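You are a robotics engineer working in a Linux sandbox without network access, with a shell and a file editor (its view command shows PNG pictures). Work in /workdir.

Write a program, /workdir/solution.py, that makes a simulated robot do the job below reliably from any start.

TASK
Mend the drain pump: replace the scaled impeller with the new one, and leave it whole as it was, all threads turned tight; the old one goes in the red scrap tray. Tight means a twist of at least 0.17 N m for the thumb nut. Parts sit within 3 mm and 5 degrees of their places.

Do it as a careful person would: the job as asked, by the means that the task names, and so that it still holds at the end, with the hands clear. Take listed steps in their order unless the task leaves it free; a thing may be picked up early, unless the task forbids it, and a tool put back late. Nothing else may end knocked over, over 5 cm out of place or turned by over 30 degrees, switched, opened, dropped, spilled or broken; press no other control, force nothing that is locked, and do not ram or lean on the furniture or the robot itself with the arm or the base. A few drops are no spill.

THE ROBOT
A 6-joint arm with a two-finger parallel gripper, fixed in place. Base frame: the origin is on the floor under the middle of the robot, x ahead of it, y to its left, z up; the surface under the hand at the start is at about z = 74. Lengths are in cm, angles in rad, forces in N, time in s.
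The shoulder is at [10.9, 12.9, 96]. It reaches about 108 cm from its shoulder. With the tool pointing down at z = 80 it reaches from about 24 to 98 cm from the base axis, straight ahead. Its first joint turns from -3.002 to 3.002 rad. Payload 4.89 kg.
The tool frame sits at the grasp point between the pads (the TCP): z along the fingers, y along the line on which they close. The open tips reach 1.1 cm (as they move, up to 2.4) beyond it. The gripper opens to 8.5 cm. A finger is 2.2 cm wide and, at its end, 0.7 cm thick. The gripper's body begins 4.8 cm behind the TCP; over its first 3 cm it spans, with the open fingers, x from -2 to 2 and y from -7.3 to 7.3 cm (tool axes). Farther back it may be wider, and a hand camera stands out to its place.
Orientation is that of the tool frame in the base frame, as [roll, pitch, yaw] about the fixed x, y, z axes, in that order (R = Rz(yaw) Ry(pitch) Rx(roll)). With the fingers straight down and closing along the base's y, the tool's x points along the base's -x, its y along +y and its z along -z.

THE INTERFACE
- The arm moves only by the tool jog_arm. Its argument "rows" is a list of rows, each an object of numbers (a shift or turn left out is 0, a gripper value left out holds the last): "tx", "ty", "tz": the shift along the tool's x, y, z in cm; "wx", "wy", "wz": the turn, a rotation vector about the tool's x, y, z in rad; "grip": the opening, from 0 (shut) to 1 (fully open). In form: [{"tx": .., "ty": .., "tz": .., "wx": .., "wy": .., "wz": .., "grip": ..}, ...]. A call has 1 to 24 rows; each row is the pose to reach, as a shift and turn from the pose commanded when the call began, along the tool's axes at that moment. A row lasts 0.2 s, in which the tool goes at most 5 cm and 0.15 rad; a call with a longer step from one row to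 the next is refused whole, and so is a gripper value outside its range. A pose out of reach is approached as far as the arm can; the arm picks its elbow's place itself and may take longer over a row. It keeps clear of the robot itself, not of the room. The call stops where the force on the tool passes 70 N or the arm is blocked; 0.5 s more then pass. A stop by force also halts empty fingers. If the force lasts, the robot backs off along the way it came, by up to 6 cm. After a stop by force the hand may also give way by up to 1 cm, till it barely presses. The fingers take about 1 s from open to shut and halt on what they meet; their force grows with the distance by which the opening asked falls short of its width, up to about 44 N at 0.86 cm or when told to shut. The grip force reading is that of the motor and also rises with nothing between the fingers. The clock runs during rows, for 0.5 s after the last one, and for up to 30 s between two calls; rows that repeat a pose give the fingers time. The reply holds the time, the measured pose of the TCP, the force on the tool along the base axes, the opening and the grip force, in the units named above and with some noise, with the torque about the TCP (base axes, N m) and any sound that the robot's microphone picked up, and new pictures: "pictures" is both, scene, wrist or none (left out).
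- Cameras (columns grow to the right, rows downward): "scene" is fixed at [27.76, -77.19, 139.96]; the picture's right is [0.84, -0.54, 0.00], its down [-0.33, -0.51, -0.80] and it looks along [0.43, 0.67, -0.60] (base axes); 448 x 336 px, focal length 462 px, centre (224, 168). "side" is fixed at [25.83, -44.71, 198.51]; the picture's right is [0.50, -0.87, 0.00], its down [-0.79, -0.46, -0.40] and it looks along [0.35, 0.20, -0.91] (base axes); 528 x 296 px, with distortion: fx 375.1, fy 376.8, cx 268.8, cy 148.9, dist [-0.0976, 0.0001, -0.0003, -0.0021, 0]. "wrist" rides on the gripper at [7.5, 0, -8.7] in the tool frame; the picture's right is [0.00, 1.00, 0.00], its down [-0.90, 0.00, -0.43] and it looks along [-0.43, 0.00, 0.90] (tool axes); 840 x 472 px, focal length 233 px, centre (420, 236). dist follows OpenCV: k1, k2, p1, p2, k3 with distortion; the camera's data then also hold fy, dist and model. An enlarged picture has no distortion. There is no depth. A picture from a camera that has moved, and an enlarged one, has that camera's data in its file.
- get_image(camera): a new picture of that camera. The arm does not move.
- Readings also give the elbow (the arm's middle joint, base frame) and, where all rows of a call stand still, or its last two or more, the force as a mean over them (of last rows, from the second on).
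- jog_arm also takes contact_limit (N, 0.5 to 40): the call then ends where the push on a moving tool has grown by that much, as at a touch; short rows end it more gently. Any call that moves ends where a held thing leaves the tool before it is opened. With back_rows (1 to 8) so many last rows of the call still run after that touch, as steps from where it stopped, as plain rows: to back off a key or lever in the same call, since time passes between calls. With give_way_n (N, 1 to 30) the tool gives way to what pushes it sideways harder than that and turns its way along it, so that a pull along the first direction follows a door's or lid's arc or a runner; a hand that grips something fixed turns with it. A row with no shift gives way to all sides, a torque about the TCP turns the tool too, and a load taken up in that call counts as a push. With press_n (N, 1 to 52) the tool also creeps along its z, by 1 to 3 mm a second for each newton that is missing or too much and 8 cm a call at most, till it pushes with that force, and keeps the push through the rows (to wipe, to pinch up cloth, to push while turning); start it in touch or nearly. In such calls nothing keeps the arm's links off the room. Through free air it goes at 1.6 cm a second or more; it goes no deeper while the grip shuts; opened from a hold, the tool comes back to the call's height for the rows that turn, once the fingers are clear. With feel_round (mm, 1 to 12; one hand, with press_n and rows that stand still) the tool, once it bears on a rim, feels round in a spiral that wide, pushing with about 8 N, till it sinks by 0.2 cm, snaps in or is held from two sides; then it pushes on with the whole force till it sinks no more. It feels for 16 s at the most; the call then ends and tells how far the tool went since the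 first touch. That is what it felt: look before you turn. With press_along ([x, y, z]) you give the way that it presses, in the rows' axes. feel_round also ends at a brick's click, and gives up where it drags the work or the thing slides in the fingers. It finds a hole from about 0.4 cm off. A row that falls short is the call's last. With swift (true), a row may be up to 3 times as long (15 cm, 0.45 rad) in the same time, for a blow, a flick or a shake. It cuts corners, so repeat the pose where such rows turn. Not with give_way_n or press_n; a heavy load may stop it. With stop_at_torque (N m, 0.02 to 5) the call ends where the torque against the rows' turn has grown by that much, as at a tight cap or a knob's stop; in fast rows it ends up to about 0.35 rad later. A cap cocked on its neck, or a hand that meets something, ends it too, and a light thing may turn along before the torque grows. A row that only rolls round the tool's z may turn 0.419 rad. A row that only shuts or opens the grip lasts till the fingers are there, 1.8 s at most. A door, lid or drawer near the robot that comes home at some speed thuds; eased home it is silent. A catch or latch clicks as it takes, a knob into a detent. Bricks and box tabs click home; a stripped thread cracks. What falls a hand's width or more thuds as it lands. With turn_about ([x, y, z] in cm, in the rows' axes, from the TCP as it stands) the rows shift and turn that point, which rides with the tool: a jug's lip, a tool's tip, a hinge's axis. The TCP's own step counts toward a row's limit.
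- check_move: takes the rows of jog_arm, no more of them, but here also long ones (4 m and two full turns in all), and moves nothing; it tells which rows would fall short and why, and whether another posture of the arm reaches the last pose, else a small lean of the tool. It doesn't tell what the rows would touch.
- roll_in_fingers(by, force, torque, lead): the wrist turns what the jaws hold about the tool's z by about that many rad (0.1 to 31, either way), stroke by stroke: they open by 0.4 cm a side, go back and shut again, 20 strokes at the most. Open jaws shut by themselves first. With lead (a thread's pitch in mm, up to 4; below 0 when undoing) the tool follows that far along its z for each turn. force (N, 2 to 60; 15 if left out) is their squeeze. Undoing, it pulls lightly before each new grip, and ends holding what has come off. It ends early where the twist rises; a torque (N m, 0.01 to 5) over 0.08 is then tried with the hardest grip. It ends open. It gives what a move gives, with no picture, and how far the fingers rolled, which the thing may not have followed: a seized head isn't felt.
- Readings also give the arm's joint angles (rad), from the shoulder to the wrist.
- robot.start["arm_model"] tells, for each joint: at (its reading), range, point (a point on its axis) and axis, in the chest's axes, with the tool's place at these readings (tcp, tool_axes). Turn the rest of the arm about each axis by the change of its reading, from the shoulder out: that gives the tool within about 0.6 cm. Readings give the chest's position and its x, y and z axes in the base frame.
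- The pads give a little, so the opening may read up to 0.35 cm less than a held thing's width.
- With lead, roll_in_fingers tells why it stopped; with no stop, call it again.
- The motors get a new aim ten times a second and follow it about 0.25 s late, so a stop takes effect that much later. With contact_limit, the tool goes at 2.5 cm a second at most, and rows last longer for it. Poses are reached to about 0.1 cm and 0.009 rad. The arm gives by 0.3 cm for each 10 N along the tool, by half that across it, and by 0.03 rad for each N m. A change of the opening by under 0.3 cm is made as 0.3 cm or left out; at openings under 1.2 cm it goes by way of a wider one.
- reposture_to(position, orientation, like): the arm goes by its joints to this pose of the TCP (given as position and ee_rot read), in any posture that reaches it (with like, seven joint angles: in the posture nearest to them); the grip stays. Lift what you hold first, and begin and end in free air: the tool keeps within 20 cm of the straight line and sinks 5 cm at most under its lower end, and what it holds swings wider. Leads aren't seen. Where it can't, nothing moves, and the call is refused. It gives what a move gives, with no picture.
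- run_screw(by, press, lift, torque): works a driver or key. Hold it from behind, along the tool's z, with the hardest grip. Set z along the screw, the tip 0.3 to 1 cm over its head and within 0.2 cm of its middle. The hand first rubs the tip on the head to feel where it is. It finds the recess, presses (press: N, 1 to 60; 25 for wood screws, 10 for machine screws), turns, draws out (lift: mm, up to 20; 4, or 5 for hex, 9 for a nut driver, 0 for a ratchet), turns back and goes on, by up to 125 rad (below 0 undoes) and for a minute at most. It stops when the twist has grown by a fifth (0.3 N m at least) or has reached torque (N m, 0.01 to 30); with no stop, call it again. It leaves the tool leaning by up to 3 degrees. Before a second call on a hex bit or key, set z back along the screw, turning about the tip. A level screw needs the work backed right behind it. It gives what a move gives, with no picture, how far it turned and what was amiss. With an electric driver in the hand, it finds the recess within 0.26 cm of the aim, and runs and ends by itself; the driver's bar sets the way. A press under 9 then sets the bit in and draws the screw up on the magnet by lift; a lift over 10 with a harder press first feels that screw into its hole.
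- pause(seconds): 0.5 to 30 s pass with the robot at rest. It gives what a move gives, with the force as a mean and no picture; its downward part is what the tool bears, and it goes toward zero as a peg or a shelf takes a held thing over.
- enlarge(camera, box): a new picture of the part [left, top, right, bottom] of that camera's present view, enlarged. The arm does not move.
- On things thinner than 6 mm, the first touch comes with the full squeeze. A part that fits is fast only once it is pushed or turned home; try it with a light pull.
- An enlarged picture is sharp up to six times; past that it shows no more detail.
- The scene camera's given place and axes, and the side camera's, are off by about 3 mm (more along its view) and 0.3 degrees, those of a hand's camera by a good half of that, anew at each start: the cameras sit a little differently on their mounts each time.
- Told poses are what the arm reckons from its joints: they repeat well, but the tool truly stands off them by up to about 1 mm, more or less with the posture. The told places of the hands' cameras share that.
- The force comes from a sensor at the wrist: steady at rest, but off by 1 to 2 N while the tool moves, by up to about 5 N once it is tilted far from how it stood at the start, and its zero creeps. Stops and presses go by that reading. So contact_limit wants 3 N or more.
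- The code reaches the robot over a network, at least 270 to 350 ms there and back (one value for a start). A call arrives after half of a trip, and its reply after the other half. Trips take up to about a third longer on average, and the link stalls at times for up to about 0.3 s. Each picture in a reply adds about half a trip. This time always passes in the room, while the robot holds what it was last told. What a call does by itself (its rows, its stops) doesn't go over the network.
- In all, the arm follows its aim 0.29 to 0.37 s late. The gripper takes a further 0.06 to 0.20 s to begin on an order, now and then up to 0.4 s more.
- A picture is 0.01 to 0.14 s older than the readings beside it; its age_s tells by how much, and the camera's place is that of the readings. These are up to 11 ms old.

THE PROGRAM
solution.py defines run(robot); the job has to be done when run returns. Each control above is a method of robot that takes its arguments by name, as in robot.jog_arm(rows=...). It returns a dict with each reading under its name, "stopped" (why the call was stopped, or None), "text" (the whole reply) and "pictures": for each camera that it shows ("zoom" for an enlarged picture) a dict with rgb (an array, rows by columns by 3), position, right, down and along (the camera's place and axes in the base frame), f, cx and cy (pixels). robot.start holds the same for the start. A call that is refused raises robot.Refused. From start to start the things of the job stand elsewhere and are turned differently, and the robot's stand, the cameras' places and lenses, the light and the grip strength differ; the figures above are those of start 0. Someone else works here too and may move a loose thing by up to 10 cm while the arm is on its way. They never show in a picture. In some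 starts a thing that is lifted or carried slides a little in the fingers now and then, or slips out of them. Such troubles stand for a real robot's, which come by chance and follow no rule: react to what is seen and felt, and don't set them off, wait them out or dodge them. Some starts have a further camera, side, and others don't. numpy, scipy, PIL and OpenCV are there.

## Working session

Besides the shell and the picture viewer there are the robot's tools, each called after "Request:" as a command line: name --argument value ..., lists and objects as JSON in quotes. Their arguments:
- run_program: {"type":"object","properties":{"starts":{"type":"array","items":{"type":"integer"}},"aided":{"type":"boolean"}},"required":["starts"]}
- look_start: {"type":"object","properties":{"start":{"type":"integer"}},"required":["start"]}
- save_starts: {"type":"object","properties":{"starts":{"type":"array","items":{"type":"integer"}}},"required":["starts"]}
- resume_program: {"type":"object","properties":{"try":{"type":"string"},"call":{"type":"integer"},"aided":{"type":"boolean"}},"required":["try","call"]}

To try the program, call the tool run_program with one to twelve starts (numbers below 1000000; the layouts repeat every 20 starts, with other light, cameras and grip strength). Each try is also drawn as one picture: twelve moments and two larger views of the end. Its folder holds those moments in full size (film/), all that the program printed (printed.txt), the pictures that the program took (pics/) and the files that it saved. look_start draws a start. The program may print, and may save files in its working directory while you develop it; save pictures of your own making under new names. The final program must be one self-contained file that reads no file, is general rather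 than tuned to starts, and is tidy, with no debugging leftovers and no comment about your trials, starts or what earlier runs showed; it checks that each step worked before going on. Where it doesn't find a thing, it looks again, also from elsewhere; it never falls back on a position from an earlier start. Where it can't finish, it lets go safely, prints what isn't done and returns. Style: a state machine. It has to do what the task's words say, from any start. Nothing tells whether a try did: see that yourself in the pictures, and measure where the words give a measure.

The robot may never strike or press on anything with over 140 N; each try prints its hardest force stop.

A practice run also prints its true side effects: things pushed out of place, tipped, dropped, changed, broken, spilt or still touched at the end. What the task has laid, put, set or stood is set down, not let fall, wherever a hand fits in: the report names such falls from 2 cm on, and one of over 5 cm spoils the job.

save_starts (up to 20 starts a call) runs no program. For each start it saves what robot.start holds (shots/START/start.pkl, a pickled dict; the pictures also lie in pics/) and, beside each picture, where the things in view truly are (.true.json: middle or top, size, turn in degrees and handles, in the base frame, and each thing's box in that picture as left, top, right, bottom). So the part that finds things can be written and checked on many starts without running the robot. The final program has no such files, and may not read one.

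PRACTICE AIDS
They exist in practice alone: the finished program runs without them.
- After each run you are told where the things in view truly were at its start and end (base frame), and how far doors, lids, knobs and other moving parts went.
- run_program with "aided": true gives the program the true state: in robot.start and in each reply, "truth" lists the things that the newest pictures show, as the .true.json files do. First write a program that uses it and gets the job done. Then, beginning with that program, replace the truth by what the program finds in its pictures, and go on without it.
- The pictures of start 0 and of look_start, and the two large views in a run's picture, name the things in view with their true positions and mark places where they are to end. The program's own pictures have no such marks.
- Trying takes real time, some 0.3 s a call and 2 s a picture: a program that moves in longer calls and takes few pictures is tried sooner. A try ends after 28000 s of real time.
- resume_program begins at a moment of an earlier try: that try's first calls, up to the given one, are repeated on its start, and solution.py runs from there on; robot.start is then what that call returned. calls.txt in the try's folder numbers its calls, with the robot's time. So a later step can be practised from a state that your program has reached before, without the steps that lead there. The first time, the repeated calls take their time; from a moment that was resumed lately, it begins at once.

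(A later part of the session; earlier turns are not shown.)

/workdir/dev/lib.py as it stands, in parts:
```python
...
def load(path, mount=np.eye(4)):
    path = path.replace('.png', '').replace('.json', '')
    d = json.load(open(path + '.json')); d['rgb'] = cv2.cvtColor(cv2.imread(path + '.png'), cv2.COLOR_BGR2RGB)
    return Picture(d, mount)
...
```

```bash
cd /workdir; cat src/c_eye.py src/d_fit.py src/d_sweep.py src/d_shapes.py
```

```text
# ---------------------------------------------------------------------------- pictures

def tones(rgb, blur):
    """Brightness and two opposed colours, on a log scale so that the exposure drops out."""
    red, green, blue = np.log(cv2.GaussianBlur(rgb, (0, 0), blur) + 20).transpose(2, 0, 1)
    return np.dstack([(red + green + blue) / 3, red - green, (red + green) / 2 - blue])


class Picture:
    """A picture with its camera; mount corrects the camera's told pose."""

    def __init__(self, data, mount=np.eye(4)):
        self.rgb = np.asarray(data['rgb'], np.float32)
        axes = np.array([data['right'], data['down'], data['along']], float).T
        self.told = frame(data['position'], Rotation.from_matrix(axes).as_matrix())
        self.pose = self.told @ mount
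        self.focal, self.centre = data['f'], np.array([data['cx'], data['cy']], float)
        self.size = np.array(self.rgb.shape[1::-1])
        self.fine = tones(self.rgb, 1.0)
        self.grain = 0.002 + 2.0 * np.median(np.linalg.norm(np.diff(self.fine[::3], axis=1), axis=2))

    @property
    def eye(self):
        return self.pose[:3, 3]

    def project(self, points):
        local = (np.asarray(points, float) - self.eye) @ self.pose[:3, :3]
        return self.centre - 0.5 + self.focal * local[..., :2] / np.maximum(local[..., 2:], 1e-3)

    def at_height(self, pixel, z):
        ray = self.pose[:3, :3] @ np.r_[(np.asarray(pixel) + 0.5 - self.centre) / self.focal, 1.0]
        return self.eye + ray * (z - self.eye[2]) / min(ray[2], -1e-3)

    def shows(self, pixels, margin=2):
        return np.all((pixels >= margin) & (pixels < self.size - 1 - margin), axis=-1)


def sample(image, pixels, outside=None):
    """The image at these pixels; beyond its border, the value outside or else the nearest one."""
    pixels = np.clip(pixels, -9, 9999).astype(np.float32)
    border = cv2.BORDER_REPLICATE if outside is None else cv2.BORDER_CONSTANT
    return cv2.remap(image, pixels[..., 0], pixels[..., 1], cv2.INTER_LINEAR, None, border, outside or 0)


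class Shape:
    """A thing as its sharp edges and as the solids that may hide them, in its own frame.

    rings are (x, y, z, radius); lines are pairs of points; drums are upright cylinders
    (x, y, radius, bottom, top), whose outlines count as edges too; blocks are pairs of corners.
    """

    def __init__(self, rings=(), lines=(), drums=(), blocks=()):
        self.rings, self.lines, self.drums, self.blocks = list(rings), list(lines), list(drums), list(blocks)

    def moved(self, shift):
        x, y, z = shift
        return Shape([np.add(ring, (x, y, z, 0)) for ring in self.rings],
                     [np.add(line, shift) for line in self.lines],
                     [np.add(drum, (x, y, 0, z, z)) for drum in self.drums],
                     [np.add(block, shift) for block in self.blocks])

    def __add__(self, other):
        return Shape(self.rings + other.rings, self.lines + other.lines,
                     self.drums + other.drums, self.blocks + other.blocks)

    def hides(self, points, eye):
        """Which points lie behind one of the solids as seen from eye."""
        rays = (eye - points) / np.linalg.norm(eye - points, axis=1, keepdims=True)
        path = points[:, None] + rays[:, None] * np.arange(0.1, 9, 0.1)[:, None]
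        hidden = np.zeros(len(points), bool)
        for x, y, radius, bottom, top in self.drums:
            hidden |= ((np.hypot(path[..., 0] - x, path[..., 1] - y) < radius - 0.02)
                       & (path[..., 2] > bottom + 0.01) & (path[..., 2] < top - 0.01)).any(1)
        for low, high in self.blocks:
            hidden |= ((path > np.add(low, 0.01)) & (path < np.subtract(high, 0.01))).all(2).any(1)
        return hidden

    def edges(self, eye, spacing=0.12):
        """Points on the edges that eye sees, and the edges' directions there."""
        points, directions, lines = [], [], list(self.lines)
        for x, y, z, radius in self.rings:
            angles = np.linspace(0, 2 * math.pi, max(16, round(6.3 * math.sqrt(radius) / spacing)), endpoint=False)
            out = np.c_[np.cos(angles), np.sin(angles), 0 * angles]
            points.append((x, y, z) + radius * out)
            directions.append(np.cross(UP, out))
        for x, y, radius, bottom, top in self.drums:
            distance = gap(eye, (x, y))
            if distance > 1.2 * radius and top - bottom > 0.5:
                for side in (-1, 1):
                    angle = math.atan2(eye[1] - y, eye[0] - x) + side * math.acos(radius / distance)
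                    rim = (x + radius * math.cos(angle), y + radius * math.sin(angle))
                    lines.append(((*rim, bottom), (*rim, top)))
        for start, end in np.array(lines, float).reshape(-1, 2, 3):
            along, view = end - start, (start - eye) / np.linalg.norm(start - eye)
            count = round(np.linalg.norm(np.cross(along, view)) / spacing)
            points.append(start + along * ((np.arange(count) + 0.5) / max(count, 1))[:, None])
            directions.append(np.tile(along / np.linalg.norm(along), (count, 1)))
        points, directions = np.vstack(points), np.vstack(directions)
        seen = ~self.hides(points, eye)
        return points[seen], directions[seen]


def edge_candidates(picture, pixels, normals, reach, count=5):
    """The strongest edges across each pixel within reach: their offsets, and weights from 0 to 1."""
    offsets = np.arange(-reach, reach + 1.0)
    across = pixels[:, None] + normals[:, None] * offsets[:, None]
    along = (normals @ [[0, 1], [-1, 0]])[:, None]
    bands = np.array([sample(picture.fine, across + along * side) for side in (-2, 0, 2)])
    steep = np.linalg.norm(np.gradient(bands.mean(0), axis=1), axis=2)
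    strength = np.maximum(steep - 0.2 * np.linalg.norm(bands[2] - bands[0], axis=2), 0)
    before, here, after = steep[:, :-2], steep[:, 1:-1], steep[:, 2:]
    peaks = strength[:, 1:-1] * ((here > before) & (here >= after))
    places = offsets[1:-1] + 0.5 * (before - after) / np.minimum(before - 2 * here + after, -1e-9)
    best = np.argsort(-peaks, axis=1)[:, :count]
    peaks = np.take_along_axis(peaks, best, 1)
    return np.take_along_axis(places, best, 1), peaks ** 2 / (peaks ** 2 + picture.grain ** 2)


def fit(picture, shape, pose, spread, screen=None, about=np.eye(4)):
    """Shifts and turns pose, by about spread at most, till the shape's edges lie on the picture's.

    spread is taken along and round the axes of about, a frame that rides with the shape. screen is
    a shape and its pose that may stand in the way. Gives the pose, and the share of edges found.
    """
    def changed(step):
        return pose @ about @ nudge(step) @ inverse(about)

    spread, quality = np.asarray(spread, float), 0.0
    scatter = np.random.default_rng(0).uniform(-1, 1, (600, 6))
    scatter[0] = 0
    for narrowing in (1.0, 0.25):
        points, directions = shape.edges(apply(inverse(pose), picture.eye))
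        keep = picture.shows(picture.project(apply(pose, points)))
        if screen:
            into = inverse(screen[1])
            keep &= ~screen[0].hides(apply(into @ pose, points), apply(into, picture.eye))
        if keep.sum() < max(20, 0.35 * len(keep)):
            return pose, 0.0
        points, directions = points[keep], directions[keep]
        pixels = picture.project(apply(pose, points))
        normals = (picture.project(apply(pose, points + 0.01 * directions)) - pixels) @ [[0, -1], [1, 0]]
        normals /= np.linalg.norm(normals, axis=1, keepdims=True) + 1e-12
        slopes = np.array([((picture.project(apply(changed(step), points)) - pixels) * normals).sum(1)
                           for step in np.diag(1e-3 * spread)]).T / 1e-3
        reach = int(min(narrowing * np.abs(slopes).sum(1).max() + 5, 90))
        places, weights = edge_candidates(picture, pixels, normals, reach)

        def support(steps, width):
            misses = (steps @ slopes.T)[..., None] - places
            return weights * np.exp(-0.5 * (misses / width) ** 2)

        widest = max(1.2, reach / 12)
        steps = narrowing * scatter
        steps = steps[np.argsort(-support(steps, widest).max(2).sum(1))[:6]]
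        for width in np.geomspace(widest, 1.2, 6).repeat(2):
            backing = support(steps, width)
            pull, target = backing.max(2), places[np.arange(len(places)), backing.argmax(2)]
            normal = np.einsum('sn,ni,nj->sij', pull, slopes, slopes) + 8 * width ** 2 * np.eye(6)
            steps = np.linalg.solve(normal, ((pull * target) @ slopes)[..., None])[..., 0]
        found = support(steps, 1.5).max(2).mean(1)
        pose, quality = changed(steps[found.argmax()] * spread), found.max()
    return pose, quality


def bearing_field(picture, scale):
    """At each pixel the direction of the edge there, as a doubled angle, of length 0 to 1."""
    image = tones(picture.rgb, max(0.6, 0.05 * scale))
    dx, dy = (cv2.Sobel(image, cv2.CV_32F, *order) / 8 for order in ((1, 0), (0, 1)))
    tensor = np.dstack([(dx * dx - dy * dy).sum(2), 2 * (dx * dy).sum(2), (dx * dx + dy * dy).sum(2)])
    tensor = cv2.GaussianBlur(tensor, (0, 0), max(0.6, 0.07 * scale))
    return tensor[..., :2] / (tensor[..., 2:] + 3 * np.median(tensor[..., 2]) + 1e-6)


def sweep(picture, shape, poses, half, step=0.2, tile=10.0):
    """Slides each pose level over a square about its place. Gives (score, pose) of the best places."""
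    field = bearing_field(picture, picture.focal / np.linalg.norm(poses[0][:3, 3] - picture.eye))
    tiles = math.ceil(2 * half / tile)
    ticks = np.arange(-half / tiles, half / tiles, step)
    shifts = np.array([(x, y, 0) for x in ticks for y in ticks])
    middles = (np.arange(tiles) * 2 + 1 - tiles) * half / tiles
    found = []
    for pose in (frame((x, y, 0)) @ pose for x in middles for y in middles for pose in poses):
        if not picture.shows(picture.project(pose[:3, 3]), margin=-0.2 * picture.size[0]):
            continue
        points, directions = shape.edges(apply(inverse(pose), picture.eye), spacing=0.3)
        along = picture.project(apply(pose, points + 0.01 * directions)) - picture.project(apply(pose, points))
        angles = 2 * np.arctan2(along[:, 1], along[:, 0])
        pixels = picture.project(apply(pose, points) + shifts[:, None])
        scores = -(sample(field, pixels, outside=0) * np.c_[np.cos(angles), np.sin(angles)]).sum(2).mean(1)
        for _ in range(2):
            best = scores.argmax()
            found.append((scores[best], frame(shifts[best]) @ pose))
            scores[np.linalg.norm(shifts - shifts[best], axis=1) < 2] = -1
    return sorted(found, key=lambda item: -item[0])


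# ---------------------------------------------------------------------------- the parts

BENCH = 74.0
SEAT = BENCH + 6.0          # where the housing stands on the pump
STUD_Y = 5.2                # the studs are on the pump's y axis; its spout points along -x
SIDES = (-1, 1)

NUT = Shape(rings=[(0, 0, 4.4, 1.1), (0, 0, 0.05, 0.75), (0, 0, 1.1, 0.75)],
            drums=[(0, 0, 0.75, 0, 1.1), (0, 0, 0.55, 1.5, 3.1), (0, 0, 1.25, 3.15, 4.15)])
HOUSING = Shape(rings=[(0, 0, 6.1, 1.14), (0, 0, 6.1, 1.44), (0, 0, 3.24, 3.3), (0, 0, 0.1, 3.5)]
                + [(0, s * STUD_Y, 0.58, r) for s in SIDES for r in (0.29, 0.89)],
                lines=[((-3.6, s * 0.98, 1.6), (-5.0, s * 0.98, 1.6)) for s in SIDES]
                + [((s * 0.76, t * 3.7, 0.56), (s * 0.76, t * 4.6, 0.56)) for s in SIDES for t in SIDES],
                drums=[(0, 0, 3.5, 0.1, 2.85), (0, 0, 1.46, 3.3, 6.1)],
                blocks=[((-5.9, -0.85, 0.8), (-3.4, 0.85, 2.4))])
IMPELLER = Shape(rings=[(0, 0, 0.15, 2.22), (0, 0, 2.28, 0.71)],
                 lines=[((0.9 * x + s * 0.1 * y, 0.9 * y + s * 0.1 * x, 1.28),
                         (2.15 * x + s * 0.1 * y, 2.15 * y + s * 0.1 * x, 1.28))
                        for x, y in ((1, 0), (0, 1), (-1, 0), (0, -1)) for s in SIDES],
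                 drums=[(0, 0, 0.72, 0.2, 2.28)],
                 blocks=[((-2.2, -0.1, 0), (2.2, 0.1, 1.28)), ((-0.1, -2.2, 0), (0.1, 2.2, 1.28))])
HOUSING_BODY = Shape(HOUSING.rings[:4], drums=HOUSING.drums)
STUD = Shape(rings=[(0, 0, 1.55, 0.2)], drums=[(0, 0, 0.25, 0, 1.5)])
STUDS = STUD.moved((0, -STUD_Y, 0)) + STUD.moved((0, STUD_Y, 0))
SHAFT = Shape(rings=[(0, 0, 1.9, 0.3)])
CLOSED_PUMP = HOUSING + NUT.moved((0, -STUD_Y, 0.6)) + NUT.moved((0, STUD_Y, 0.6))


def fingers(opening):
    """The two fingers at this opening, in the tool's frame."""
    near, tip = opening / 2, 2.4 - 1.3 * (opening / 8.5) ** 3
    return Shape(blocks=[((-1.2, near - 0.05, -5), (1.2, near + 1.3, tip)),
                         ((-1.2, -near - 1.3, -5), (1.2, -near + 0.05, tip)),
                         ((-2, near + 0.3, -8), (2, near + 5, -1.5)), ((-2, -near - 5, -8), (2, -near - 0.3, -1.5))])
```

```bash
cd /workdir; cat src/e_calib.py src/f_plan.py; cat dev/shim.py dev/build.sh dev/lib.py
```

```text
def calibrate(pictures, pump):
    """From views of the closed pump all round: the camera's error on its mount, and the pump's pose."""
    marks = np.array([(0, -STUD_Y, 5.0), (0, STUD_Y, 5.0), (0, 0, 6.1)])
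    seen = []
    for picture in pictures:
        pose, quality = fit(picture, CLOSED_PUMP, pump, (0.6, 0.6, 0.4, 0, 0, 0.06))
        if quality > 0.3:
            seen.append((picture, apply(inverse(picture.pose) @ pose, marks)))
    if len(seen) < len(pictures) - 1:
        return None

    def misses(values):
        mount, pose = nudge(values[:6]), pump @ upright(*values[6:8], 0, values[8])
        result = [0.03 * values[:6] / np.repeat([0.25, 0.004], 3)]
        for picture, found in seen:
            local = apply(inverse(picture.told @ mount) @ pose, marks)
            result.append((local[:, :2] * found[:, 2:] / local[:, 2:] - found[:, :2]).ravel())
        return np.concatenate(result)

    solved = least_squares(misses, np.zeros(9), loss='soft_l1', f_scale=0.03, x_scale='jac')
    if np.median(np.abs(solved.fun)) > 0.05:
        return None
    return nudge(solved.x[:6]), pump @ upright(*solved.x[6:8], 0, solved.x[8])


def plan_view(picture, centre, half, step=0.25):
    """The picture laid flat on a level grid about the pose centre: its tones, and the grid's points."""
    ticks = np.arange(-half, half, step)
    points = apply(centre, np.dstack([*np.meshgrid(ticks, ticks), np.zeros((len(ticks),) * 2)]))
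    return tones(sample(picture.rgb, picture.project(points), outside=0), 0.7), points


def find_tray(picture, near, half):
    """The pose of the red tray's floor, or None."""
    view, points = plan_view(picture, upright(near[0], near[1], BENCH + 3), half)
    red = cv2.morphologyEx((view[..., 1] > 0.6).astype(np.uint8), cv2.MORPH_CLOSE, np.ones((5, 5)))
    best = None
    for outline in cv2.findContours(red, cv2.RETR_EXTERNAL, cv2.CHAIN_APPROX_NONE)[0]:
        middle, sides, degrees = cv2.minAreaRect(points[outline[:, 0, 1], outline[:, 0, 0], :2].astype(np.float32))
        misfit = abs(max(sides) - 10) + abs(min(sides) - 8.5)
        if min(sides) > 6 and max(sides) < 16 and (best is None or misfit < best[0]):
            best = misfit, upright(*middle, BENCH + 0.4, math.radians(degrees + 90 * (sides[1] > sides[0])))


def bare_bench(picture, centre, half):
    """Points of a grid on the bench, and how far each is from anything that isn't bare wood."""
    view, points = plan_view(picture, centre, half)
    middle = view[len(view) // 4:-len(view) // 4, len(view) // 4:-len(view) // 4]
    wood = np.median(middle.reshape(-1, 3), axis=0)
    steep = np.linalg.norm(np.dstack(np.gradient(view, axis=(0, 1))), axis=2)
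    other = (steep > 0.07) | (view[..., 2] < 0.4 * wood[2]) | (view[..., 1] > wood[1] + 0.3)
    bare = cv2.medianBlur((~other).astype(np.uint8), 3)
    bare[[0, -1]] = bare[:, [0, -1]] = 0
    return points, cv2.distanceTransform(bare, cv2.DIST_L2, 5) * 2 * half / len(view)


def warmth(picture, pose, points):
    """How much yellower than grey the picture is at these points of a thing."""
    return float(np.median(sample(picture.fine, picture.project(apply(pose, points))[None])[..., 2]))


# ---- development shim
import time as _time
_last = {}
class _Spy:
    def __init__(self, robot):
        self._r = robot; self.start = robot.start; self.Refused = robot.Refused
    def __getattr__(self, name):
        f = getattr(self._r, name)
        def call(**kw):
            r = f(**kw); _last['n'] = _last.get('n', 0) + 1
            if r.get('truth') is not None: _last['truth'] = r['truth']
            if 'clock' in r: _last['clock'] = r['clock']
            skip = ('joint angles', 'elbow', 'chest', 'position', 'ee_rot', 'contact_force', 'ft_torque', 'opening', 'grip_force', 'clock', 'joints allow', 'mean force', 'truth', 'picture')
            extra = [l for l in r.get('text', '').split('\n') if l and not l.startswith(skip)]
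            if name in ('jog_arm', 'roll_in_fingers'):
                opts = {k: v for k, v in kw.items() if k != 'rows'}
                tag = '!' if (r['stopped'] or extra) else ' '
                _log(f"{tag} #{_last['n']} {name[:4]} {len(kw.get('rows', []))} {opts or ''} p={r['position']} q6={r['joint angles'][-1]} F={r.get('mean force') or r['contact_force']} Tz={r['ft_torque'][2]} o={r['opening']} {' | '.join(extra)[:260]}")
            return r
        return call
def _log(s):
    with open('log.txt', 'a') as f: f.write(f"{_last.get('clock', 0):6.1f} {s}\n")
def _near(part, pose):
    name = {'housing': 'pump housing'}.get(part.name, part.name)
    c = apply(pose, (-1.2 if part.name == 'housing' else 0, 0, part.height / 2 - (0.02 if part.name == 'housing' else 0)))
    T = [t for t in _last.get('truth', []) if t['name'] == name and 'centre' in t]
    if not T: return ''
    t = min(T, key=lambda t: np.linalg.norm(np.array(t['centre']) - c))
    dy = wrap(yaw_of(pose) - math.radians(t['yaw'] + 90), part.period) if part.period else 0
    return f"err={np.round(c - t['centre'], 2)} dyaw={math.degrees(dy):.1f} tilt={math.degrees(math.acos(min(1, pose[2, 2]))):.1f}/{t['tilt']}"
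_fit = fit
def fit(*a, **k):
    p, q = _fit(*a, **k); _last['q'] = round(float(q), 2); return p, q
_sweep = sweep
def sweep(*a, **k):
    F = _sweep(*a, **k); _last['s'] = [round(float(f[0]), 2) for f in F[:3]]; return F
def _wrap(name, after=None):
    f = getattr(Job, name)
    def g(self, *a, **k):
        if after is None: _log(f'> {name} {[getattr(x, "name", x) for x in a if not isinstance(x, np.ndarray)]}')
        try: r = f(self, *a, **k)
        except Setback as e:
            _log(f'X {name}: {e} q={_last.get("q")} s={_last.get("s")}'); raise
        if after: _log(f'= {name} #{_last.get("n")} ' + after(self, r, *a))
        return r
    setattr(Job, name, g)
for _n in ('find_pump', 'remove_nut', 'remove_housing', 'scrap_old', 'fit_new', 'fit_housing', 'fit_nut', 'tighten', 'inspect', 'let_go', 'press_home', 'fetch'): _wrap(_n)
_wrap('measure_pump', lambda s, r, *a: f"{r} q={_last['q']} " + (f"pump={np.round(s.pump[:3, 3], 2)} {math.degrees(yaw_of(s.pump)):.1f} mount={np.round(s.mount[:3, 3], 2)} {_near(s.housing, s.pump)}" if r else ''))
_wrap('height_on', lambda s, r, p, *a: f"{p.name} h={r if r is None else round(r, 2)} q={_last['q']} {_near(p, p.pose) if p.pose is not None else ''} " + str([t['yaw'] for t in _last.get('truth', []) if t['name'] == p.name]))
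_wrap('recognise', lambda s, r, p, *a: f"{p.name} {r} q={_last['q']} s={_last['s']} " + (f"at={np.round(p.pose[:3, 3], 1)} {_near(p, p.pose)}" if r else ''))
_wrap('look_in_hand', lambda s, r: f"{s.held.name} q={_last['q']} foot={np.round(s.grasp[:3, 3], 2)} {_near(s.held, s.hand.pose @ s.grasp)}")
_wrap('free_place', lambda s, r, p, w: f"{p.name} {np.round(apply(inverse(s.pump), r[:3, 3]), 1)}")
_wrap('locate_tray', lambda s, r: f"{np.round(r[:3, 3], 1)} " + str([t['top'] for t in _last.get('truth', []) if t['name'] == 'scrap tray']))
_wrap('in_tray', lambda s, r: f"{r} s={_last['s']}")
_wrap('lower', lambda s, r, d: f"{None if r is None else np.round(r[:3, 3], 2)}")
def run(robot):
    t = _time.time(); Job(_Spy(robot)).run(); print('real', round(_time.time() - t))
#!/bin/sh
cd /workdir; cat src/a_head.py src/b_hand.py src/c_eye.py src/d_fit.py src/d_sweep.py src/d_shapes.py src/e_*.py src/f_*.py src/g_*.py "$@" > solution.py; python3 -m py_compile solution.py && wc -l solution.py
import json, glob, os, sys
exec(''.join(open(f).read() for f in sorted(glob.glob('/workdir/src/*.py'))))
def load(path, mount=np.eye(4)):
    path = path.replace('.png', '').replace('.json', '')
    d = json.load(open(path + '.json')); d['rgb'] = cv2.cvtColor(cv2.imread(path + '.png'), cv2.COLOR_BGR2RGB)
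    return Picture(d, mount)
def overlay(pic, items, s=2, crop=None, gain=1.0):
    im = cv2.resize(np.clip(pic.rgb * gain, 0, 255).astype(np.uint8), None, fx=s, fy=s, interpolation=cv2.INTER_CUBIC)
    cols = [(255, 0, 0), (0, 255, 0), (0, 255, 255), (255, 0, 255)]; allp = []
    for i, (shape, pose) in enumerate(items):
        P, T = shape.edges(apply(inverse(pose), pic.eye))
        uv = (pic.project(apply(pose, P)) + 0.5) * s - 0.5; allp.append(uv)
        for p in uv: cv2.circle(im, (int(p[0] * 16), int(p[1] * 16)), 16, cols[i % 4], -1, cv2.LINE_AA, 4)
    if crop is not None:
        a = np.vstack(allp); lo = np.maximum(a.min(0) - crop, 0).astype(int); hi = (a.max(0) + crop).astype(int)
        im = im[lo[1]:hi[1], lo[0]:hi[0]]
    return im
def sheet(ims, out, n=3, w=640):
    ims = [cv2.resize(i, (w, max(1, int(i.shape[0] * w / i.shape[1]))), interpolation=cv2.INTER_AREA) for i in ims]
    rows = []
    for k in range(0, len(ims), n):
        r = ims[k:k + n]; h = max(i.shape[0] for i in r)
        r = [np.pad(i, ((0, h - i.shape[0]), (0, 0), (0, 0))) for i in r] + [np.zeros((h, w, 3), np.uint8)] * (n - len(r))
        rows.append(np.hstack(r))
    cv2.imwrite(out, cv2.cvtColor(np.vstack(rows), cv2.COLOR_RGB2BGR))
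```

```bash
cd /workdir; cat src/g_job.py
```

```text
# ---------------------------------------------------------------------------- the job

class Setback(Exception):
    """A step didn't work; its state begins again with a fresh look."""


class Part:
    """A loose part: how it looks, how it is held, and where it was last seen."""

    def __init__(self, name, shape, radius, height, width, hold, grips, period):
        self.name, self.shape, self.radius, self.height = name, shape, radius, height
        self.width, self.hold = width, hold     # the opening on it; the TCP's height over its foot
        self.grips = grips                      # the headings at which the fingers fit on it
        self.period = period                    # the turn after which it looks the same; 0 if round
        self.pose = None

    def turns(self):
        """Turns about its axis, close enough for one of them to match its edges."""
        angles = np.arange(0, self.period, 0.4 / self.radius) if self.period else [0.0]
        return [upright(0, 0, 0, angle) for angle in angles]


def thumb_nut():
    return Part('thumb nut', NUT, 1.25, 4.4, 2.48, 5.65, np.arange(12) * math.pi / 6, 0)


def impeller(name):
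    return Part(name, IMPELLER, 2.2, 2.4, 1.38, 3.9, np.arange(4) * math.pi / 2, math.pi / 2)


class Job:
    SEARCH_Z = BENCH + 36       # the TCP's heights: over the leaflets,
    SURVEY_Z = BENCH + 26       # for a view of the work place,
    PASS_Z = BENCH + 16         # and for the empty hand to pass over the pump
    CARRY_Z = BENCH + 10        # the height of a carried part's foot
    PITCH = 0.08
    STROKE = 5.2
    TRIES = 6

    def __init__(self, robot):
        self.robot, self.hand = robot, Hand(robot)
        self.lens = Picture(robot.start['pictures'].get('wrist') or self.ask_picture('wrist'))
        self.camera_on_tool = inverse(self.hand.pose) @ self.lens.told
        self.mount = np.eye(4)
        self.pump = self.tray = self.held = self.grasp = None
        self.nuts = {side: thumb_nut() for side in SIDES}
        self.housing = Part('housing', HOUSING, 6.1, 6.1, 3.0, 6.0, (np.arange(12) + 0.5) * math.pi / 6, 2 * math.pi)
        self.old, self.new = impeller('scaled impeller'), impeller('new impeller')
        self.parts = [*self.nuts.values(), self.housing, self.old, self.new]

    # ------------------------------------------------------------------ the state machine

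    def run(self):
        states = [('find the pump', self.find_pump),
                  ('take off the right thumb nut', lambda: self.remove_nut(-1)),
                  ('take off the left thumb nut', lambda: self.remove_nut(1)),
                  ('lift off the housing', self.remove_housing),
                  ('put the scaled impeller in the scrap tray', self.scrap_old),
                  ('fit the new impeller', self.fit_new),
                  ('put the housing back', self.fit_housing),
                  ('screw on the right thumb nut', lambda: self.fit_nut(-1)),
                  ('screw on the left thumb nut', lambda: self.fit_nut(1)),
                  ('tighten the left thumb nut', lambda: self.tighten(1)),
                  ('tighten the right thumb nut', lambda: self.tighten(-1)),
                  ('check the work', self.inspect)]
        state, setbacks = 0, [0] * len(states)
        while state < len(states) and setbacks[state] < self.TRIES:
            name, work = states[state]
            try:
                work()
                state += 1
            except (Setback, self.robot.Refused) as trouble:
                print(f'{name}: {trouble}')
                setbacks[state] += 1
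                self.let_go()
        self.withdraw()
        if state < len(states):
            print('Not done: ' + '; '.join(name for name, _ in states[state:]) + '.')
        else:
            print('The pump is mended.')

    # ------------------------------------------------------------------ the states

    def find_pump(self):
        guess = self.first_guess()
        bearing = math.atan2(*(guess - self.hand.shoulder)[1::-1])
        place = upright(guess[0], guess[1], 0, bearing)
        for x, y in ((0, 0), (-14, 0), (-4, -18), (-4, 18), (-20, -25), (-20, 25)):
            self.check(self.hand.hop(place @ downward(x, y, self.SEARCH_Z), self.SEARCH_Z))
            picture = self.picture()
            for _, body in sweep(picture, HOUSING_BODY, [place @ upright(x, y, SEAT)], 30)[:3]:
                score, pose = sweep(picture, CLOSED_PUMP, [body @ spin for spin in self.housing.turns()], 0.4)[0]
                if score > 0.4 and self.measure_pump(pose):
                    return
        raise Setback('it is not in sight')

    def measure_pump(self, pose):
        """Looks at the pump from all round, which also shows how the camera sits on the hand."""
        self.mount = np.eye(4)
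        self.check(self.hand.hop(pose @ downward(0, 0, self.SURVEY_Z - SEAT), self.SEARCH_Z))
        pictures = [self.zoom(apply(pose, (0, 0, 3)), 8)]
        pose, quality = max((fit(pictures[0], CLOSED_PUMP, pose @ upright(0, 0, 0, yaw), (0.8, 0.8, 0.4, 0, 0, 0.1))
                             for yaw in (0, math.pi)), key=lambda found: found[1])
        if quality < 0.45:
            return False
        pose = upright(*pose[:2, 3], SEAT, yaw_of(pose))
        self.check(self.hand.move(pose @ downward(0, 0, 11)))
        for wrist in (-2.35, -0.8, 0.8, 2.35):
            self.check(self.hand.roll(wrist - self.hand.wrist))
            pictures.append(self.zoom(apply(pose, (0, 0, 4)), 7.5))
        solved = calibrate(pictures, pose)
        if solved is None:
            return False
        self.mount, self.pump = solved
        self.housing.pose, self.old.pose = self.pump, raised(self.pump, 0.3)
        for side, nut in self.nuts.items():
            nut.pose = self.nut_seat(side)
        return True

    def remove_nut(self, side):
        nut = self.nuts[side]
        place = self.free_place(nut, (-12, 9 * side))
        if self.nut_on_stud(side) is not None:
            self.unscrew(side)
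        else:
            self.fetch(nut)
        self.set_down(place)

    def remove_housing(self):
        place = self.free_place(self.housing, (-16, 0))
        self.fetch(self.housing)
        self.set_down(place)

    def scrap_old(self):
        self.fetch(self.old)
        self.tray = self.locate_tray()
        self.set_down(upright(*self.tray[:3, 3], yaw_of(self.pump)))
        if not self.in_tray():
            raise Setback('it is not in the tray')

    def fit_new(self):
        seat = raised(self.pump, 0.3)
        height = self.height_on(self.new, seat, 1.7) if self.is_at(self.new, seat) else None
        if height is None:
            self.fetch(self.new)
            self.line_up(raised(seat, 2.3))
            self.check(self.hand.jog([np.zeros(6)] * 4, press_n=25, feel_round=3), 'felt', 'sank')
            self.release()
            self.new.pose = seat
            height = self.height_on(self.new, seat, 1.7)
        if height is not None and height > 0.1:
            self.press_home(raised(seat, height))
            height = self.height_on(self.new, seat, 1.7)
        if height is None or height > 0.15:
            raise Setback('it is not home on the shaft')

    def fit_housing(self):
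        self.fetch(self.housing)
        self.insert(self.pump, 2.2, 0.3)
        self.release()
        height = self.height_on(self.housing, self.pump, 1.8)
        if height is None or height > 0.15:
            raise Setback('it is not seated over the studs')

    def fit_nut(self, side):
        nut, seat = self.nuts[side], self.nut_seat(side)
        if not self.is_at(nut, seat) or self.nut_on_stud(side) is None:
            self.fetch(nut)
            self.insert(raised(seat, 0.5), 1.2, 0.25)
            self.release()
        if self.nut_on_stud(side) is None:
            raise Setback('it does not stand on its stud')
        self.screw_on(side)
        height = self.nut_on_stud(side)
        if height is None or height > 0.15:
            raise Setback('it has not run down its thread')

    def tighten(self, side):
        self.straddle(side, -2.0)
        for torque in (0.3, 0.24):
            self.hand.reply = self.robot.roll_in_fingers(by=3, lead=10 * self.PITCH, force=30, torque=torque)
            self.hand.resync()
            if 'torque asked for' in self.hand.reply['text']:
                self.release()
                return
        raise Setback('the twist asked for was not reached')

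    def inspect(self):
        self.fly(self.pump @ downward(0, 0, 12))
        pose, quality = fit(self.zoom(apply(self.pump, (0, 0, 4)), 7.5), CLOSED_PUMP, self.pump, (0.3, 0.3, 0.3, 0, 0, 0.05))
        if quality < 0.45 or np.linalg.norm(pose[:3, 3] - self.pump[:3, 3]) > 0.2:
            raise Setback('the pump does not look as it did')
        if not self.in_tray():
            self.scrap_old()

    # ------------------------------------------------------------------ the thumb nuts

    def nut_seat(self, side):
        return self.pump @ frame((0, side * STUD_Y, 0.6))

    def nut_on_stud(self, side):
        """How far over its seat the nut stands on this stud, or None if it isn't there."""
        return self.height_on(self.nuts[side], self.nut_seat(side), 1.0)

    def straddle(self, side, wrist):
        """Puts the open fingers round the nut's head, with the wrist wound to this angle."""
        nut = self.nuts[side]
        goal = self.nut_seat(side) @ downward(0, 0, nut.hold)
        goal = raised(goal, 0.5 * (nut.pose[2, 3] - self.nut_seat(side)[2, 3]))
        self.fly(raised(goal, 3.5), nut.width + 1.0)
        self.check(self.hand.roll(wrist - self.hand.wrist))
        goal = downward(*goal[:3, 3], yaw_of(self.hand.aim))
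        self.check(self.hand.settle(raised(goal, 2.0)))
        self.check(self.hand.move(goal, 0.5, contact_limit=8))
        self.check(self.hand.settle(goal))

    def unscrew(self, side):
        """Undoes the nut stroke by stroke, and ends holding it once a light pull lifts it."""
        nut, hand = self.nuts[side], self.hand
        self.straddle(side, self.STROKE / 2)
        rise = self.PITCH * self.STROKE / (2 * math.pi)
        for stroke in range(16):
            self.check(hand.roll(-self.STROKE, width=0, advance=-rise * (stroke < 8)))
            self.check_grip(nut)
            if stroke >= 6:
                rest, before = hand.aim, hand.feel()
                self.check(hand.move(raised(rest, 0.5), 0.25))
                if (before - hand.feel())[2] < 4:
                    self.check_grip(nut)
                    self.held, self.grasp = nut, inverse(downward(0, 0, nut.hold - 0.25))
                    return
                self.check(hand.move(rest, 0.25))
            self.check(hand.roll(self.STROKE, width=nut.width + 1.0))
        raise Setback('it does not come off its thread')

    def screw_on(self, side):
        """Runs the nut down stroke by stroke, pressing lightly, till the twist rises."""
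        nut, hand = self.nuts[side], self.hand
        self.straddle(side, -self.STROKE / 2)
        for _ in range(14):
            hand.grip(0)
            self.check_grip(nut)
            stopped = hand.roll(self.STROKE, advance=0.15, stop_at_torque=0.1)
            if stopped:
                break
            self.check(hand.roll(-self.STROKE, width=nut.width + 1.0, advance=-0.15))
        self.release()

    # ------------------------------------------------------------------ handling parts

    def check(self, stopped, *allowed):
        if stopped and not any(word in stopped for word in allowed):
            raise Setback(f'the move was stopped: {stopped}')

    def check_grip(self, part):
        if abs(self.hand.opening - part.width) > 0.3:
            raise Setback(f'the {part.name} is not in the fingers')

    def fly(self, goal, width=None):
        """Takes the empty hand to goal, over the pump unless it is close by already."""
        near = gap(goal[:3, 3], self.hand.aim[:3, 3]) < 1.0
        self.check(self.hand.hop(goal, goal[2, 3] if near else self.PASS_Z, width=width))

    def grip_pose(self, part, pose):
        """The tool's pose on the part, as near to the pump's heading as its grips allow."""
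        def cost(grip):
            tool = pose @ downward(0, 0, part.hold, grip)
            return (wrap(yaw_of(tool) - yaw_of(self.pump)) ** 2 + (wrap(grip) ** 2 if part is self.housing else 0)
                    + 10 * (abs(self.hand.wrist_at(tool)) > Hand.ROLL_LIMIT))
        return pose @ downward(0, 0, part.hold, min(part.grips, key=cost))

    def fetch(self, part):
        """Finds the part wherever it is, grips it and lifts it clear."""
        hand = self.hand
        self.locate(part)
        goal = self.grip_pose(part, part.pose)
        self.check(hand.settle(raised(goal, 2.5), width=part.width + 1.3))
        self.check(hand.move(goal, 0.5, contact_limit=8))
        self.check(hand.settle(goal))
        hand.grip(0)
        self.check_grip(part)
        self.held, self.grasp = part, inverse(goal) @ part.pose
        self.check(hand.move(raised(hand.aim, 2.5), 0.5))
        self.check_grip(part)

    def carry(self, goal):
        """Takes the held part to the pose goal."""
        tool = goal @ inverse(self.grasp)
        foot = self.CARRY_Z
        if self.held is not self.housing and self.is_at(self.housing, self.pump):
            way = np.linspace(self.hand.aim[:3, 3], tool[:3, 3], 40)
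            tall = [part.pose[:3, 3] for part in self.parts if part is not self.held and part.pose is not None
                    and part.pose[2, 3] + part.height > foot]
            if any(gap(point, top) < 3 + self.held.radius for point in way for top in tall):
                foot = SEAT + 7.5
        self.check(self.hand.hop(tool, foot + tool[2, 3] - goal[2, 3], stride=3.0))
        self.check_grip(self.held)

    def nearest_turn(self, goal):
        """goal, turned as the held part's symmetry allows so that the tool faces the pump's way."""
        off = wrap(yaw_of(self.pump) - yaw_of(goal @ inverse(self.grasp)))
        period = self.held.period
        return goal @ upright(0, 0, 0, off - wrap(off, period) if period else off)

    def line_up(self, goal):
        """Holds the part at the pose goal, allowing for how it is seen to sit in the fingers."""
        self.carry(self.nearest_turn(raised(goal, 0.8)))
        self.look_in_hand()
        tool = self.nearest_turn(goal) @ inverse(self.grasp)
        self.check(self.hand.settle(raised(tool, 0.3)))
        self.check(self.hand.move(tool, 0.3))

    def lower(self, depth):
        """Lowers the held part till it bears, by depth at most. Gives its pose then, or None."""
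        stopped = self.hand.move(raised(self.hand.aim, -depth), 0.15, contact_limit=4)
        self.check_grip(self.held)
        return self.hand.pose @ self.grasp if stopped else None

    def set_down(self, place):
        part = self.held
        self.line_up(raised(place, 0.8))
        pose = self.lower(1.6)
        if pose is None or abs(pose[2, 3] - place[2, 3]) > 0.4:
            raise Setback(f'the {part.name} does not meet the surface where it should')
        self.release()
        part.pose = upright(*pose[:2, 3], place[2, 3], yaw_of(pose))

    def insert(self, seat, lead, slack):
        """Lowers the held part onto its seat from lead above; if it catches, tries a little aside."""
        for x, y in ((0, 0), (0, 0), (0.12, 0), (-0.12, 0), (0, 0.12), (0, -0.12)):
            self.line_up(seat @ frame((x, y, lead)))
            pose = self.lower(lead + 0.5)
            if pose is not None and pose[2, 3] < seat[2, 3] + slack:
                self.held.pose = seat
                return
            self.check(self.hand.move(raised(self.hand.aim, lead), 0.5))
        raise Setback(f'the {self.held.name} does not go onto its place')

    def press_home(self, pose):
        """Pushes on the impeller's hub with the shut fingers."""
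        goal = pose @ downward(0, 0, self.new.height + 2.4)
        self.check(self.hand.settle(raised(goal, 1.0), width=0))
        self.hand.move(raised(goal, -0.5), 0.15, contact_limit=4)
        self.hand.jog([np.zeros(6)] * 10, press_n=45)
        self.check(self.hand.move(raised(goal, 3), 1.0))

    def release(self):
        """Opens the fingers and lifts them clear."""
        width = (self.held.width if self.held else self.hand.opening) + 1.2
        self.hand.grip(width)
        self.held = None
        self.hand.resync()
        self.check(self.hand.move(self.hand.aim @ frame((0, 0, -3.5)), 1.0))

    def let_go(self):
        """After a setback: stands down whatever is still held, and gets the fingers clear."""
        try:
            if self.held is not None and abs(self.hand.opening - self.held.width) < 0.3:
                self.held.pose = self.hand.pose @ self.grasp
                self.hand.move(raised(self.hand.aim, -14), 0.25, contact_limit=4)
                self.held.pose = self.hand.pose @ self.grasp
            elif self.held is not None:
                self.held.pose = self.hand.pose @ self.grasp
            self.release()
        except (Setback, self.robot.Refused) as trouble:
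            print(f'letting go: {trouble}')

    def withdraw(self):
        self.hand.move(raised(self.hand.aim, max(0.0, self.SURVEY_Z - self.hand.aim[2, 3])))

    # ------------------------------------------------------------------ looking

    def ask_picture(self, camera):
        return self.robot.get_image(camera=camera)['pictures'][camera]

    def picture(self):
        return Picture(self.ask_picture('wrist'), self.mount)

    def zoom(self, point, half):
        """An enlarged wrist picture that shows half cm round the point."""
        local = apply(inverse(self.hand.pose @ self.camera_on_tool), point)
        middle = self.lens.centre + self.lens.focal * local[:2] / local[2]
        reach = max(30.0, self.lens.focal * half / local[2])
        middle = np.clip(middle, 10, self.lens.size - 10)
        box = np.r_[np.maximum(middle - reach, 0), np.minimum(middle + reach, self.lens.size)]
        return Picture(self.robot.enlarge(camera='wrist', box=[int(v) for v in box])['pictures']['zoom'], self.mount)

    def screen(self):
        return fingers(self.hand.opening), self.hand.pose

    def first_guess(self):
        """Roughly where the work is: at the red tray, or else where the scene camera looks."""
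        scene = Picture(self.ask_picture('scene'))
        middle = scene.at_height(scene.centre, BENCH)
        for picture in (scene, self.lens):
            self.tray = find_tray(picture, middle, 55)
            if self.tray is not None:
                return self.tray[:3, 3]
        return middle

    def is_at(self, part, seat):
        return part.pose is not None and gap(part.pose[:3, 3], seat[:3, 3]) < 1.0

    def view(self, part, pose):
        """A close picture from straight over the part."""
        goal = self.grip_pose(part, pose)
        self.fly(raised(goal, max(4.5, BENCH + 10.5 - goal[2, 3])), part.width + 2.5)
        return self.zoom(apply(pose, (0, 0, part.height / 2)), part.radius + 2)

    def height_on(self, part, seat, most):
        """How far over its seat the part stands, or None if it isn't there."""
        picture = self.view(part, raised(seat, most / 2))
        pose, quality = fit(picture, part.shape, raised(seat, most / 2), (0.03, 0.03, most / 2 + 0.1, 0, 0, 0.08 * bool(part.period)), self.screen())
        if quality < 0.45:
            return None
        part.pose = pose
        return pose[2, 3] - seat[2, 3]

    def recognise(self, part, pose):
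        """Looks closely for the part at about this pose; notes where it is if it is there."""
        picture = self.view(part, pose)
        _, pose = sweep(picture, part.shape, [pose @ spin for spin in part.turns()], 1.0, step=0.1)[0]
        pose, quality = fit(picture, part.shape, pose, (0.3, 0.3, 0, 0, 0, 0.1 * bool(part.period)), self.screen())
        if quality < 0.45 or not self.colour_fits(part, picture, pose):
            return False
        part.pose = pose
        return True

    def colour_fits(self, part, picture, pose):
        """The two impellers differ only in their colour."""
        if part.shape is not IMPELLER:
            return True
        disc = [(x, y, 0.2) for x in (-1.1, 1.1) for y in (-1.1, 1.1)] + [(0, 0, 2.4)]
        return (warmth(picture, pose, disc) < 0.35) == (part is self.new)

    def locate(self, part):
        """Finds the part: where it was last seen, or else anywhere round the pump."""
        if part.pose is not None and self.recognise(part, upright(*part.pose[:3, 3], yaw_of(part.pose))):
            return
        others = [other.pose[:3, 3] for other in self.parts
                  if other is not part and other.shape is part.shape and other.pose is not None]
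        for x, y in ((-5, 0), (10, -10), (-8, -18), (-8, 16), (-18, 0), (10, 10)):
            self.fly(self.pump @ downward(x, y, self.SURVEY_Z - SEAT), Hand.FULL_OPENING)
            picture = self.picture()
            middle = self.pump @ upright(x, y, BENCH - SEAT)
            tried = list(others)
            for score, pose in sweep(picture, part.shape, [middle @ spin for spin in part.turns()], 25):
                if score < 0.42 or len(tried) > len(others) + 1:
                    break
                if all(gap(pose[:3, 3], point) > 2 for point in tried) and self.colour_fits(part, picture, pose):
                    tried.append(pose[:3, 3])
                    if self.recognise(part, pose):
                        return
        raise Setback(f'the {part.name} is not in sight')

    def look_in_hand(self):
        """Measures how the held part sits in the fingers."""
        part, tool = self.held, self.hand.pose
        pose = tool @ self.grasp
        picture = self.zoom(apply(pose, (0, 0, part.height / 2)), part.radius + 2)
        about = inverse(self.grasp) @ frame((0, 0, 1.5))
        pose, quality = fit(picture, part.shape, pose, (0.5, 0.08, 0.5, 0.01, 0.15, 0.15 * bool(part.period)),
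                            self.screen(), about)
        if quality < 0.45:
            raise Setback(f'the {part.name} is not seen in the fingers')
        self.grasp = inverse(tool) @ pose

    def free_place(self, part, wish):
        """A bare place on the bench for the part, near wish in the pump's frame."""
        self.fly(self.pump @ downward(-6, 0, self.SURVEY_Z - SEAT), Hand.FULL_OPENING)
        points, room = bare_bench(self.picture(), self.pump @ upright(-12, 0, BENCH - SEAT), 22)
        for other in self.parts:
            if other is not part and other.pose is not None:
                room = np.minimum(room, np.linalg.norm((points - other.pose[:3, 3])[..., :2], axis=2) - other.radius)
        local = apply(inverse(self.pump), points)
        cost = np.hypot(local[..., 0] - wish[0], local[..., 1] - wish[1])
        cost += 20 * np.maximum(0, max(4.5, part.radius + 2) - room)
        cost += 20 * np.maximum(0, local[..., 0] + 11)
        cost += 20 * np.maximum(0, 28 - np.linalg.norm((points - self.hand.shoulder)[..., :2], axis=2))
        best = np.unravel_index(cost.argmin(), cost.shape)
        if room[best] < part.radius + 0.5:
            raise Setback('there is no bare place on the bench')
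        return upright(*points[best], yaw_of(self.pump))

    def locate_tray(self):
        """Finds the tray, and looks again from straight over it."""
        height = self.CARRY_Z + 7
        views = [apply(self.pump, (x, y, 0)) for x, y in ((0, 15), (-12, 12), (-12, -5), (0, -15), (0, 25))]
        near = views[0] if self.tray is None else self.tray[:3, 3]
        for _ in range(8):
            self.check(self.hand.hop(upright(*near[:2], 0, yaw_of(self.pump)) @ downward(7, 0, height), height))
            tray = find_tray(self.picture(), near, 25)
            if tray is not None and gap(tray[:3, 3], near) < 2:
                return tray
            near = views.pop(0) if tray is None and views else near if tray is None else tray[:3, 3]
        raise Setback('the scrap tray is not in sight')

    def in_tray(self):
        """Whether the scaled impeller is seen to lie within the tray."""
        self.tray = self.locate_tray()
        picture = self.zoom(self.tray[:3, 3], 7)
        score, pose = sweep(picture, IMPELLER, [self.tray @ spin for spin in self.old.turns()], 3.0, step=0.15)[0]
        if score > 0.35:
            self.old.pose = pose
        return score > 0.35


def run(robot):
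    Job(robot).run()
```

```bash
cd /workdir; ls runs; grep -n '' runs/017_start7/log.txt | sed -n '/fit_new/,/#176/p' | cut -c1-330 | head -60
```

```text
002_start0
003_start0
004_start0
005_start0
006_start0
007_start0
008_start0
009_start0
010_start0
011_start0
012_start0
013_start0
014_start1
014_start11
014_start13
014_start15
014_start17
014_start19
014_start2
014_start3
014_start5
014_start6
014_start7
014_start9
015_start0
016_start0
017_start0
017_start11
017_start17
017_start7
167: 327.3 > fit_new []
168: 327.3 > fetch ['new impeller']
169: 329.6 ! #162 jog_ 3  p=[62.68, -70.37, 91.94] q6=0.525 F=[0.1, -0.8, -0.8] Tz=0.01 o=2.57 out of reach, approached as far as the arm can: row 1 (row 1: joint 3 at its end (1 is at the shoulder); short by 2.0 cm and 0.0 rad)
170: 332.1   #163 jog_ 6  p=[45.79, -57.26, 91.74] q6=0.408 F=[0.6, -0.9, 0.4] Tz=0.01 o=8.53 
171: 337.8   #165 jog_ 5  p=[35.74, -72.32, 91.8] q6=0.211 F=[0.1, -0.5, 0.0] Tz=0.01 o=8.53 
172: 343.6   #167 jog_ 5  p=[27.72, -54.34, 91.65] q6=0.143 F=[0.8, -0.6, 0.1] Tz=0.0 o=8.53 
173: 351.6   #169 jog_ 12  p=[52.71, -40.9, 77.39] q6=-0.11 F=[-2.3, 2.5, 22.5] Tz=0.11 o=3.84 
174: 351.6 = recognise #170 new impeller True q=0.67 s=[0.54, 0.47, 0.42] at=[ 53.3 -41.   74. ] err=[-0.03 -0.11  0.  ] dyaw=-0.8 tilt=0.0/0
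175: 353.5 ! #171 jog_ 2  p=[52.73, -41.16, 77.61] q6=-0.079 F=[-8.7, -3.3, 16.3] Tz=0.05 o=3.04 stops so far: 1, the hardest at 70 N | stopped in row 2: the force on the tool passed its limit at 70 N (the readings are from after the stop); the commanded pose is now the measured one
176: 353.5 X fetch: the move was stopped: stopped in row 2: the force on the tool passed its limit at 70 N (the readings are from after the stop); the commanded pose is now the measured one q=0.67 s=[0.54, 0.47, 0.42]
177: 353.5 X fit_new: the move was stopped: stopped in row 2: the force on the tool passed its limit at 70 N (the readings are from after the stop); the commanded pose is now the measured one q=0.67 s=[0.54, 0.47, 0.42]
178: 353.5 > let_go []
179: 355.9 ! #172 jog_ 1  p=[52.8, -41.19, 77.68] q6=-0.077 F=[0.36, 0.02, 0.14] Tz=0.02 o=4.25 stops so far: 1, the hardest at 70 N
180: 357.6 ! #173 jog_ 4  p=[52.88, -40.91, 80.52] q6=-0.072 F=[0.1, -0.3, -1.5] Tz=0.02 o=4.25 stops so far: 1, the hardest at 70 N
181: 357.6 > fit_new []
182: 357.6 > fetch ['new impeller']
183: 358.8 ! #174 jog_ 1  p=[52.88, -40.86, 83.79] q6=-0.072 F=[1.0, 0.2, -1.1] Tz=0.02 o=4.25 stops so far: 1, the hardest at 70 N
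184: 360.2 ! #175 jog_ 2  p=[53.53, -40.71, 83.88] q6=0.087 F=[-0.5, 0.0, -0.7] Tz=0.01 o=3.84 stops so far: 1, the hardest at 70 N
185: 360.2 = recognise #176 new impeller True q=0.77 s=[0.79, 0.71, 0.52] at=[ 53.7 -41.   74. ] err=[-0.03 -0.08  0.  ] dyaw=0.3 tilt=0.0/0
```

```bash
cd /workdir; cat start0/pics/000_scene.true.json 2>/dev/null | head -c 200; ls start0 start0/pics; python3 - <<'E'
import json,glob
for k in (7,):
    for f in glob.glob(f'shots/{k}/pics/*.true.json')+glob.glob(f'shots/{k}/*.true.json'):
        print(f); 
        d=json.load(open(f))
        for t in (d if isinstance(d,list) else d.get('things',d)):
            print('  ',json.dumps(t)[:260])
        break
E
```

```text
start0:
pics

start0/pics:
000_scene.json
000_scene.png
000_side.json
000_side.png
000_wrist.json
000_wrist.png
shots/7/pics/000_wrist.true.json
   {"name": "new impeller", "centre": [53.3, -40.7, 75.2], "size": [4.4, 4.4, 2.4], "yaw": -148.0, "tilt": 0, "foot_top_z": [74.0, 76.4], "box": [470, 363, 485, 377]}
   {"name": "pump housing", "centre": [46.0, -61.1, 83.0], "size": [12.2, 9.4, 6.1], "yaw": -180.0, "tilt": 0, "foot_top_z": [80.0, 86.1], "box": [389, 355, 426, 389]}
   {"name": "thumb nut", "centre": [51.2, -62.3, 82.8], "size": [2.5, 2.5, 4.4], "yaw": -180.0, "tilt": 0, "foot_top_z": [80.6, 85.0]}
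   {"name": "thumb nut", "centre": [40.8, -62.3, 82.8], "size": [2.5, 2.5, 4.4], "yaw": -180.0, "tilt": 0, "foot_top_z": [80.6, 85.0], "box": [396, 358, 407, 380]}
   {"name": "scrap tray", "top": [63.0, -63.3, 74.4], "size": [9.4, 7.9], "yaw": 180.0}
   {"name": "steel plunger", "centre": [9.2, -58.3, 76.1], "size": [1.0, 1.0, 3.4], "yaw": 0.0, "tilt": 0, "foot_top_z": [74.4, 77.8], "box": [416, 237, 420, 246]}
   {"name": "steel plunger", "centre": [9.2, -63.3, 76.1], "size": [1.0, 1.0, 3.4], "yaw": 0.0, "tilt": 0, "foot_top_z": [74.4, 77.8], "box": [392, 237, 398, 246]}
   {"name": "steel plunger", "centre": [9.2, -68.3, 76.1], "size": [1.0, 1.0, 3.4], "yaw": 0.0, "tilt": 0, "foot_top_z": [74.4, 77.8], "box": [367, 237, 374, 246]}
   {"name": "clamp bar", "centre": [-10.0, -77.1, 75.6], "size": [22.4, 2.8, 0.5], "yaw": 180.0, "tilt": 0, "foot_top_z": [75.4, 75.9], "box": [290, 69, 332, 204]}
   {"name": "bar rest", "centre": [-10.0, -77.1, 74.7], "size": [17.0, 4.4, 1.4], "yaw": 180.0, "tilt": 0, "foot_top_z": [74.0, 75.4], "box": [291, 89, 336, 190]}
   {"name": "grey seal tray", "centre": [12.8, -65.8, 74.7], "size": [15.0, 28.0, 1.4], "yaw": 180.0, "tilt": 0, "foot_top_z": [74.0, 75.4], "box": [317, 221, 449, 281]}
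   {"name": "rubber diaphragm", "centre": [15.8, -56.3, 75.1], "size": [2.0, 2.0, 1.4], "yaw": 0.0, "tilt": 0, "foot_top_z": [74.4, 75.8], "box": [423, 259, 431, 269]}
   {"name": "rubber diaphragm", "centre": [15.8, -60.9, 75.1], "size": [2.0, 2.0, 1.4], "yaw": 0.0, "tilt": 0, "foot_top_z": [74.4, 75.8], "box": [403, 259, 411, 269]}
   {"name": "mesh strainer", "centre": [9.2, -75.3, 75.4], "size": [1.8, 1.8, 2.1], "yaw": 0.0, "tilt": 0, "foot_top_z": [74.4, 76.5], "box": [335, 235, 344, 244]}
   {"name": "rubber diaphragm", "centre": [15.8, -65.5, 75.1], "size": [2.0, 2.0, 1.4], "yaw": 0.0, "tilt": 0, "foot_top_z": [74.4, 75.8], "box": [383, 259, 392, 269]}
   {"name": "flow limiter", "centre": [15.8, -70.8, 75.6], "size": [1.8, 1.8, 2.5], "yaw": 0.0, "tilt": 0, "foot_top_z": [74.4, 76.9], "box": [358, 260, 368, 272]}
```

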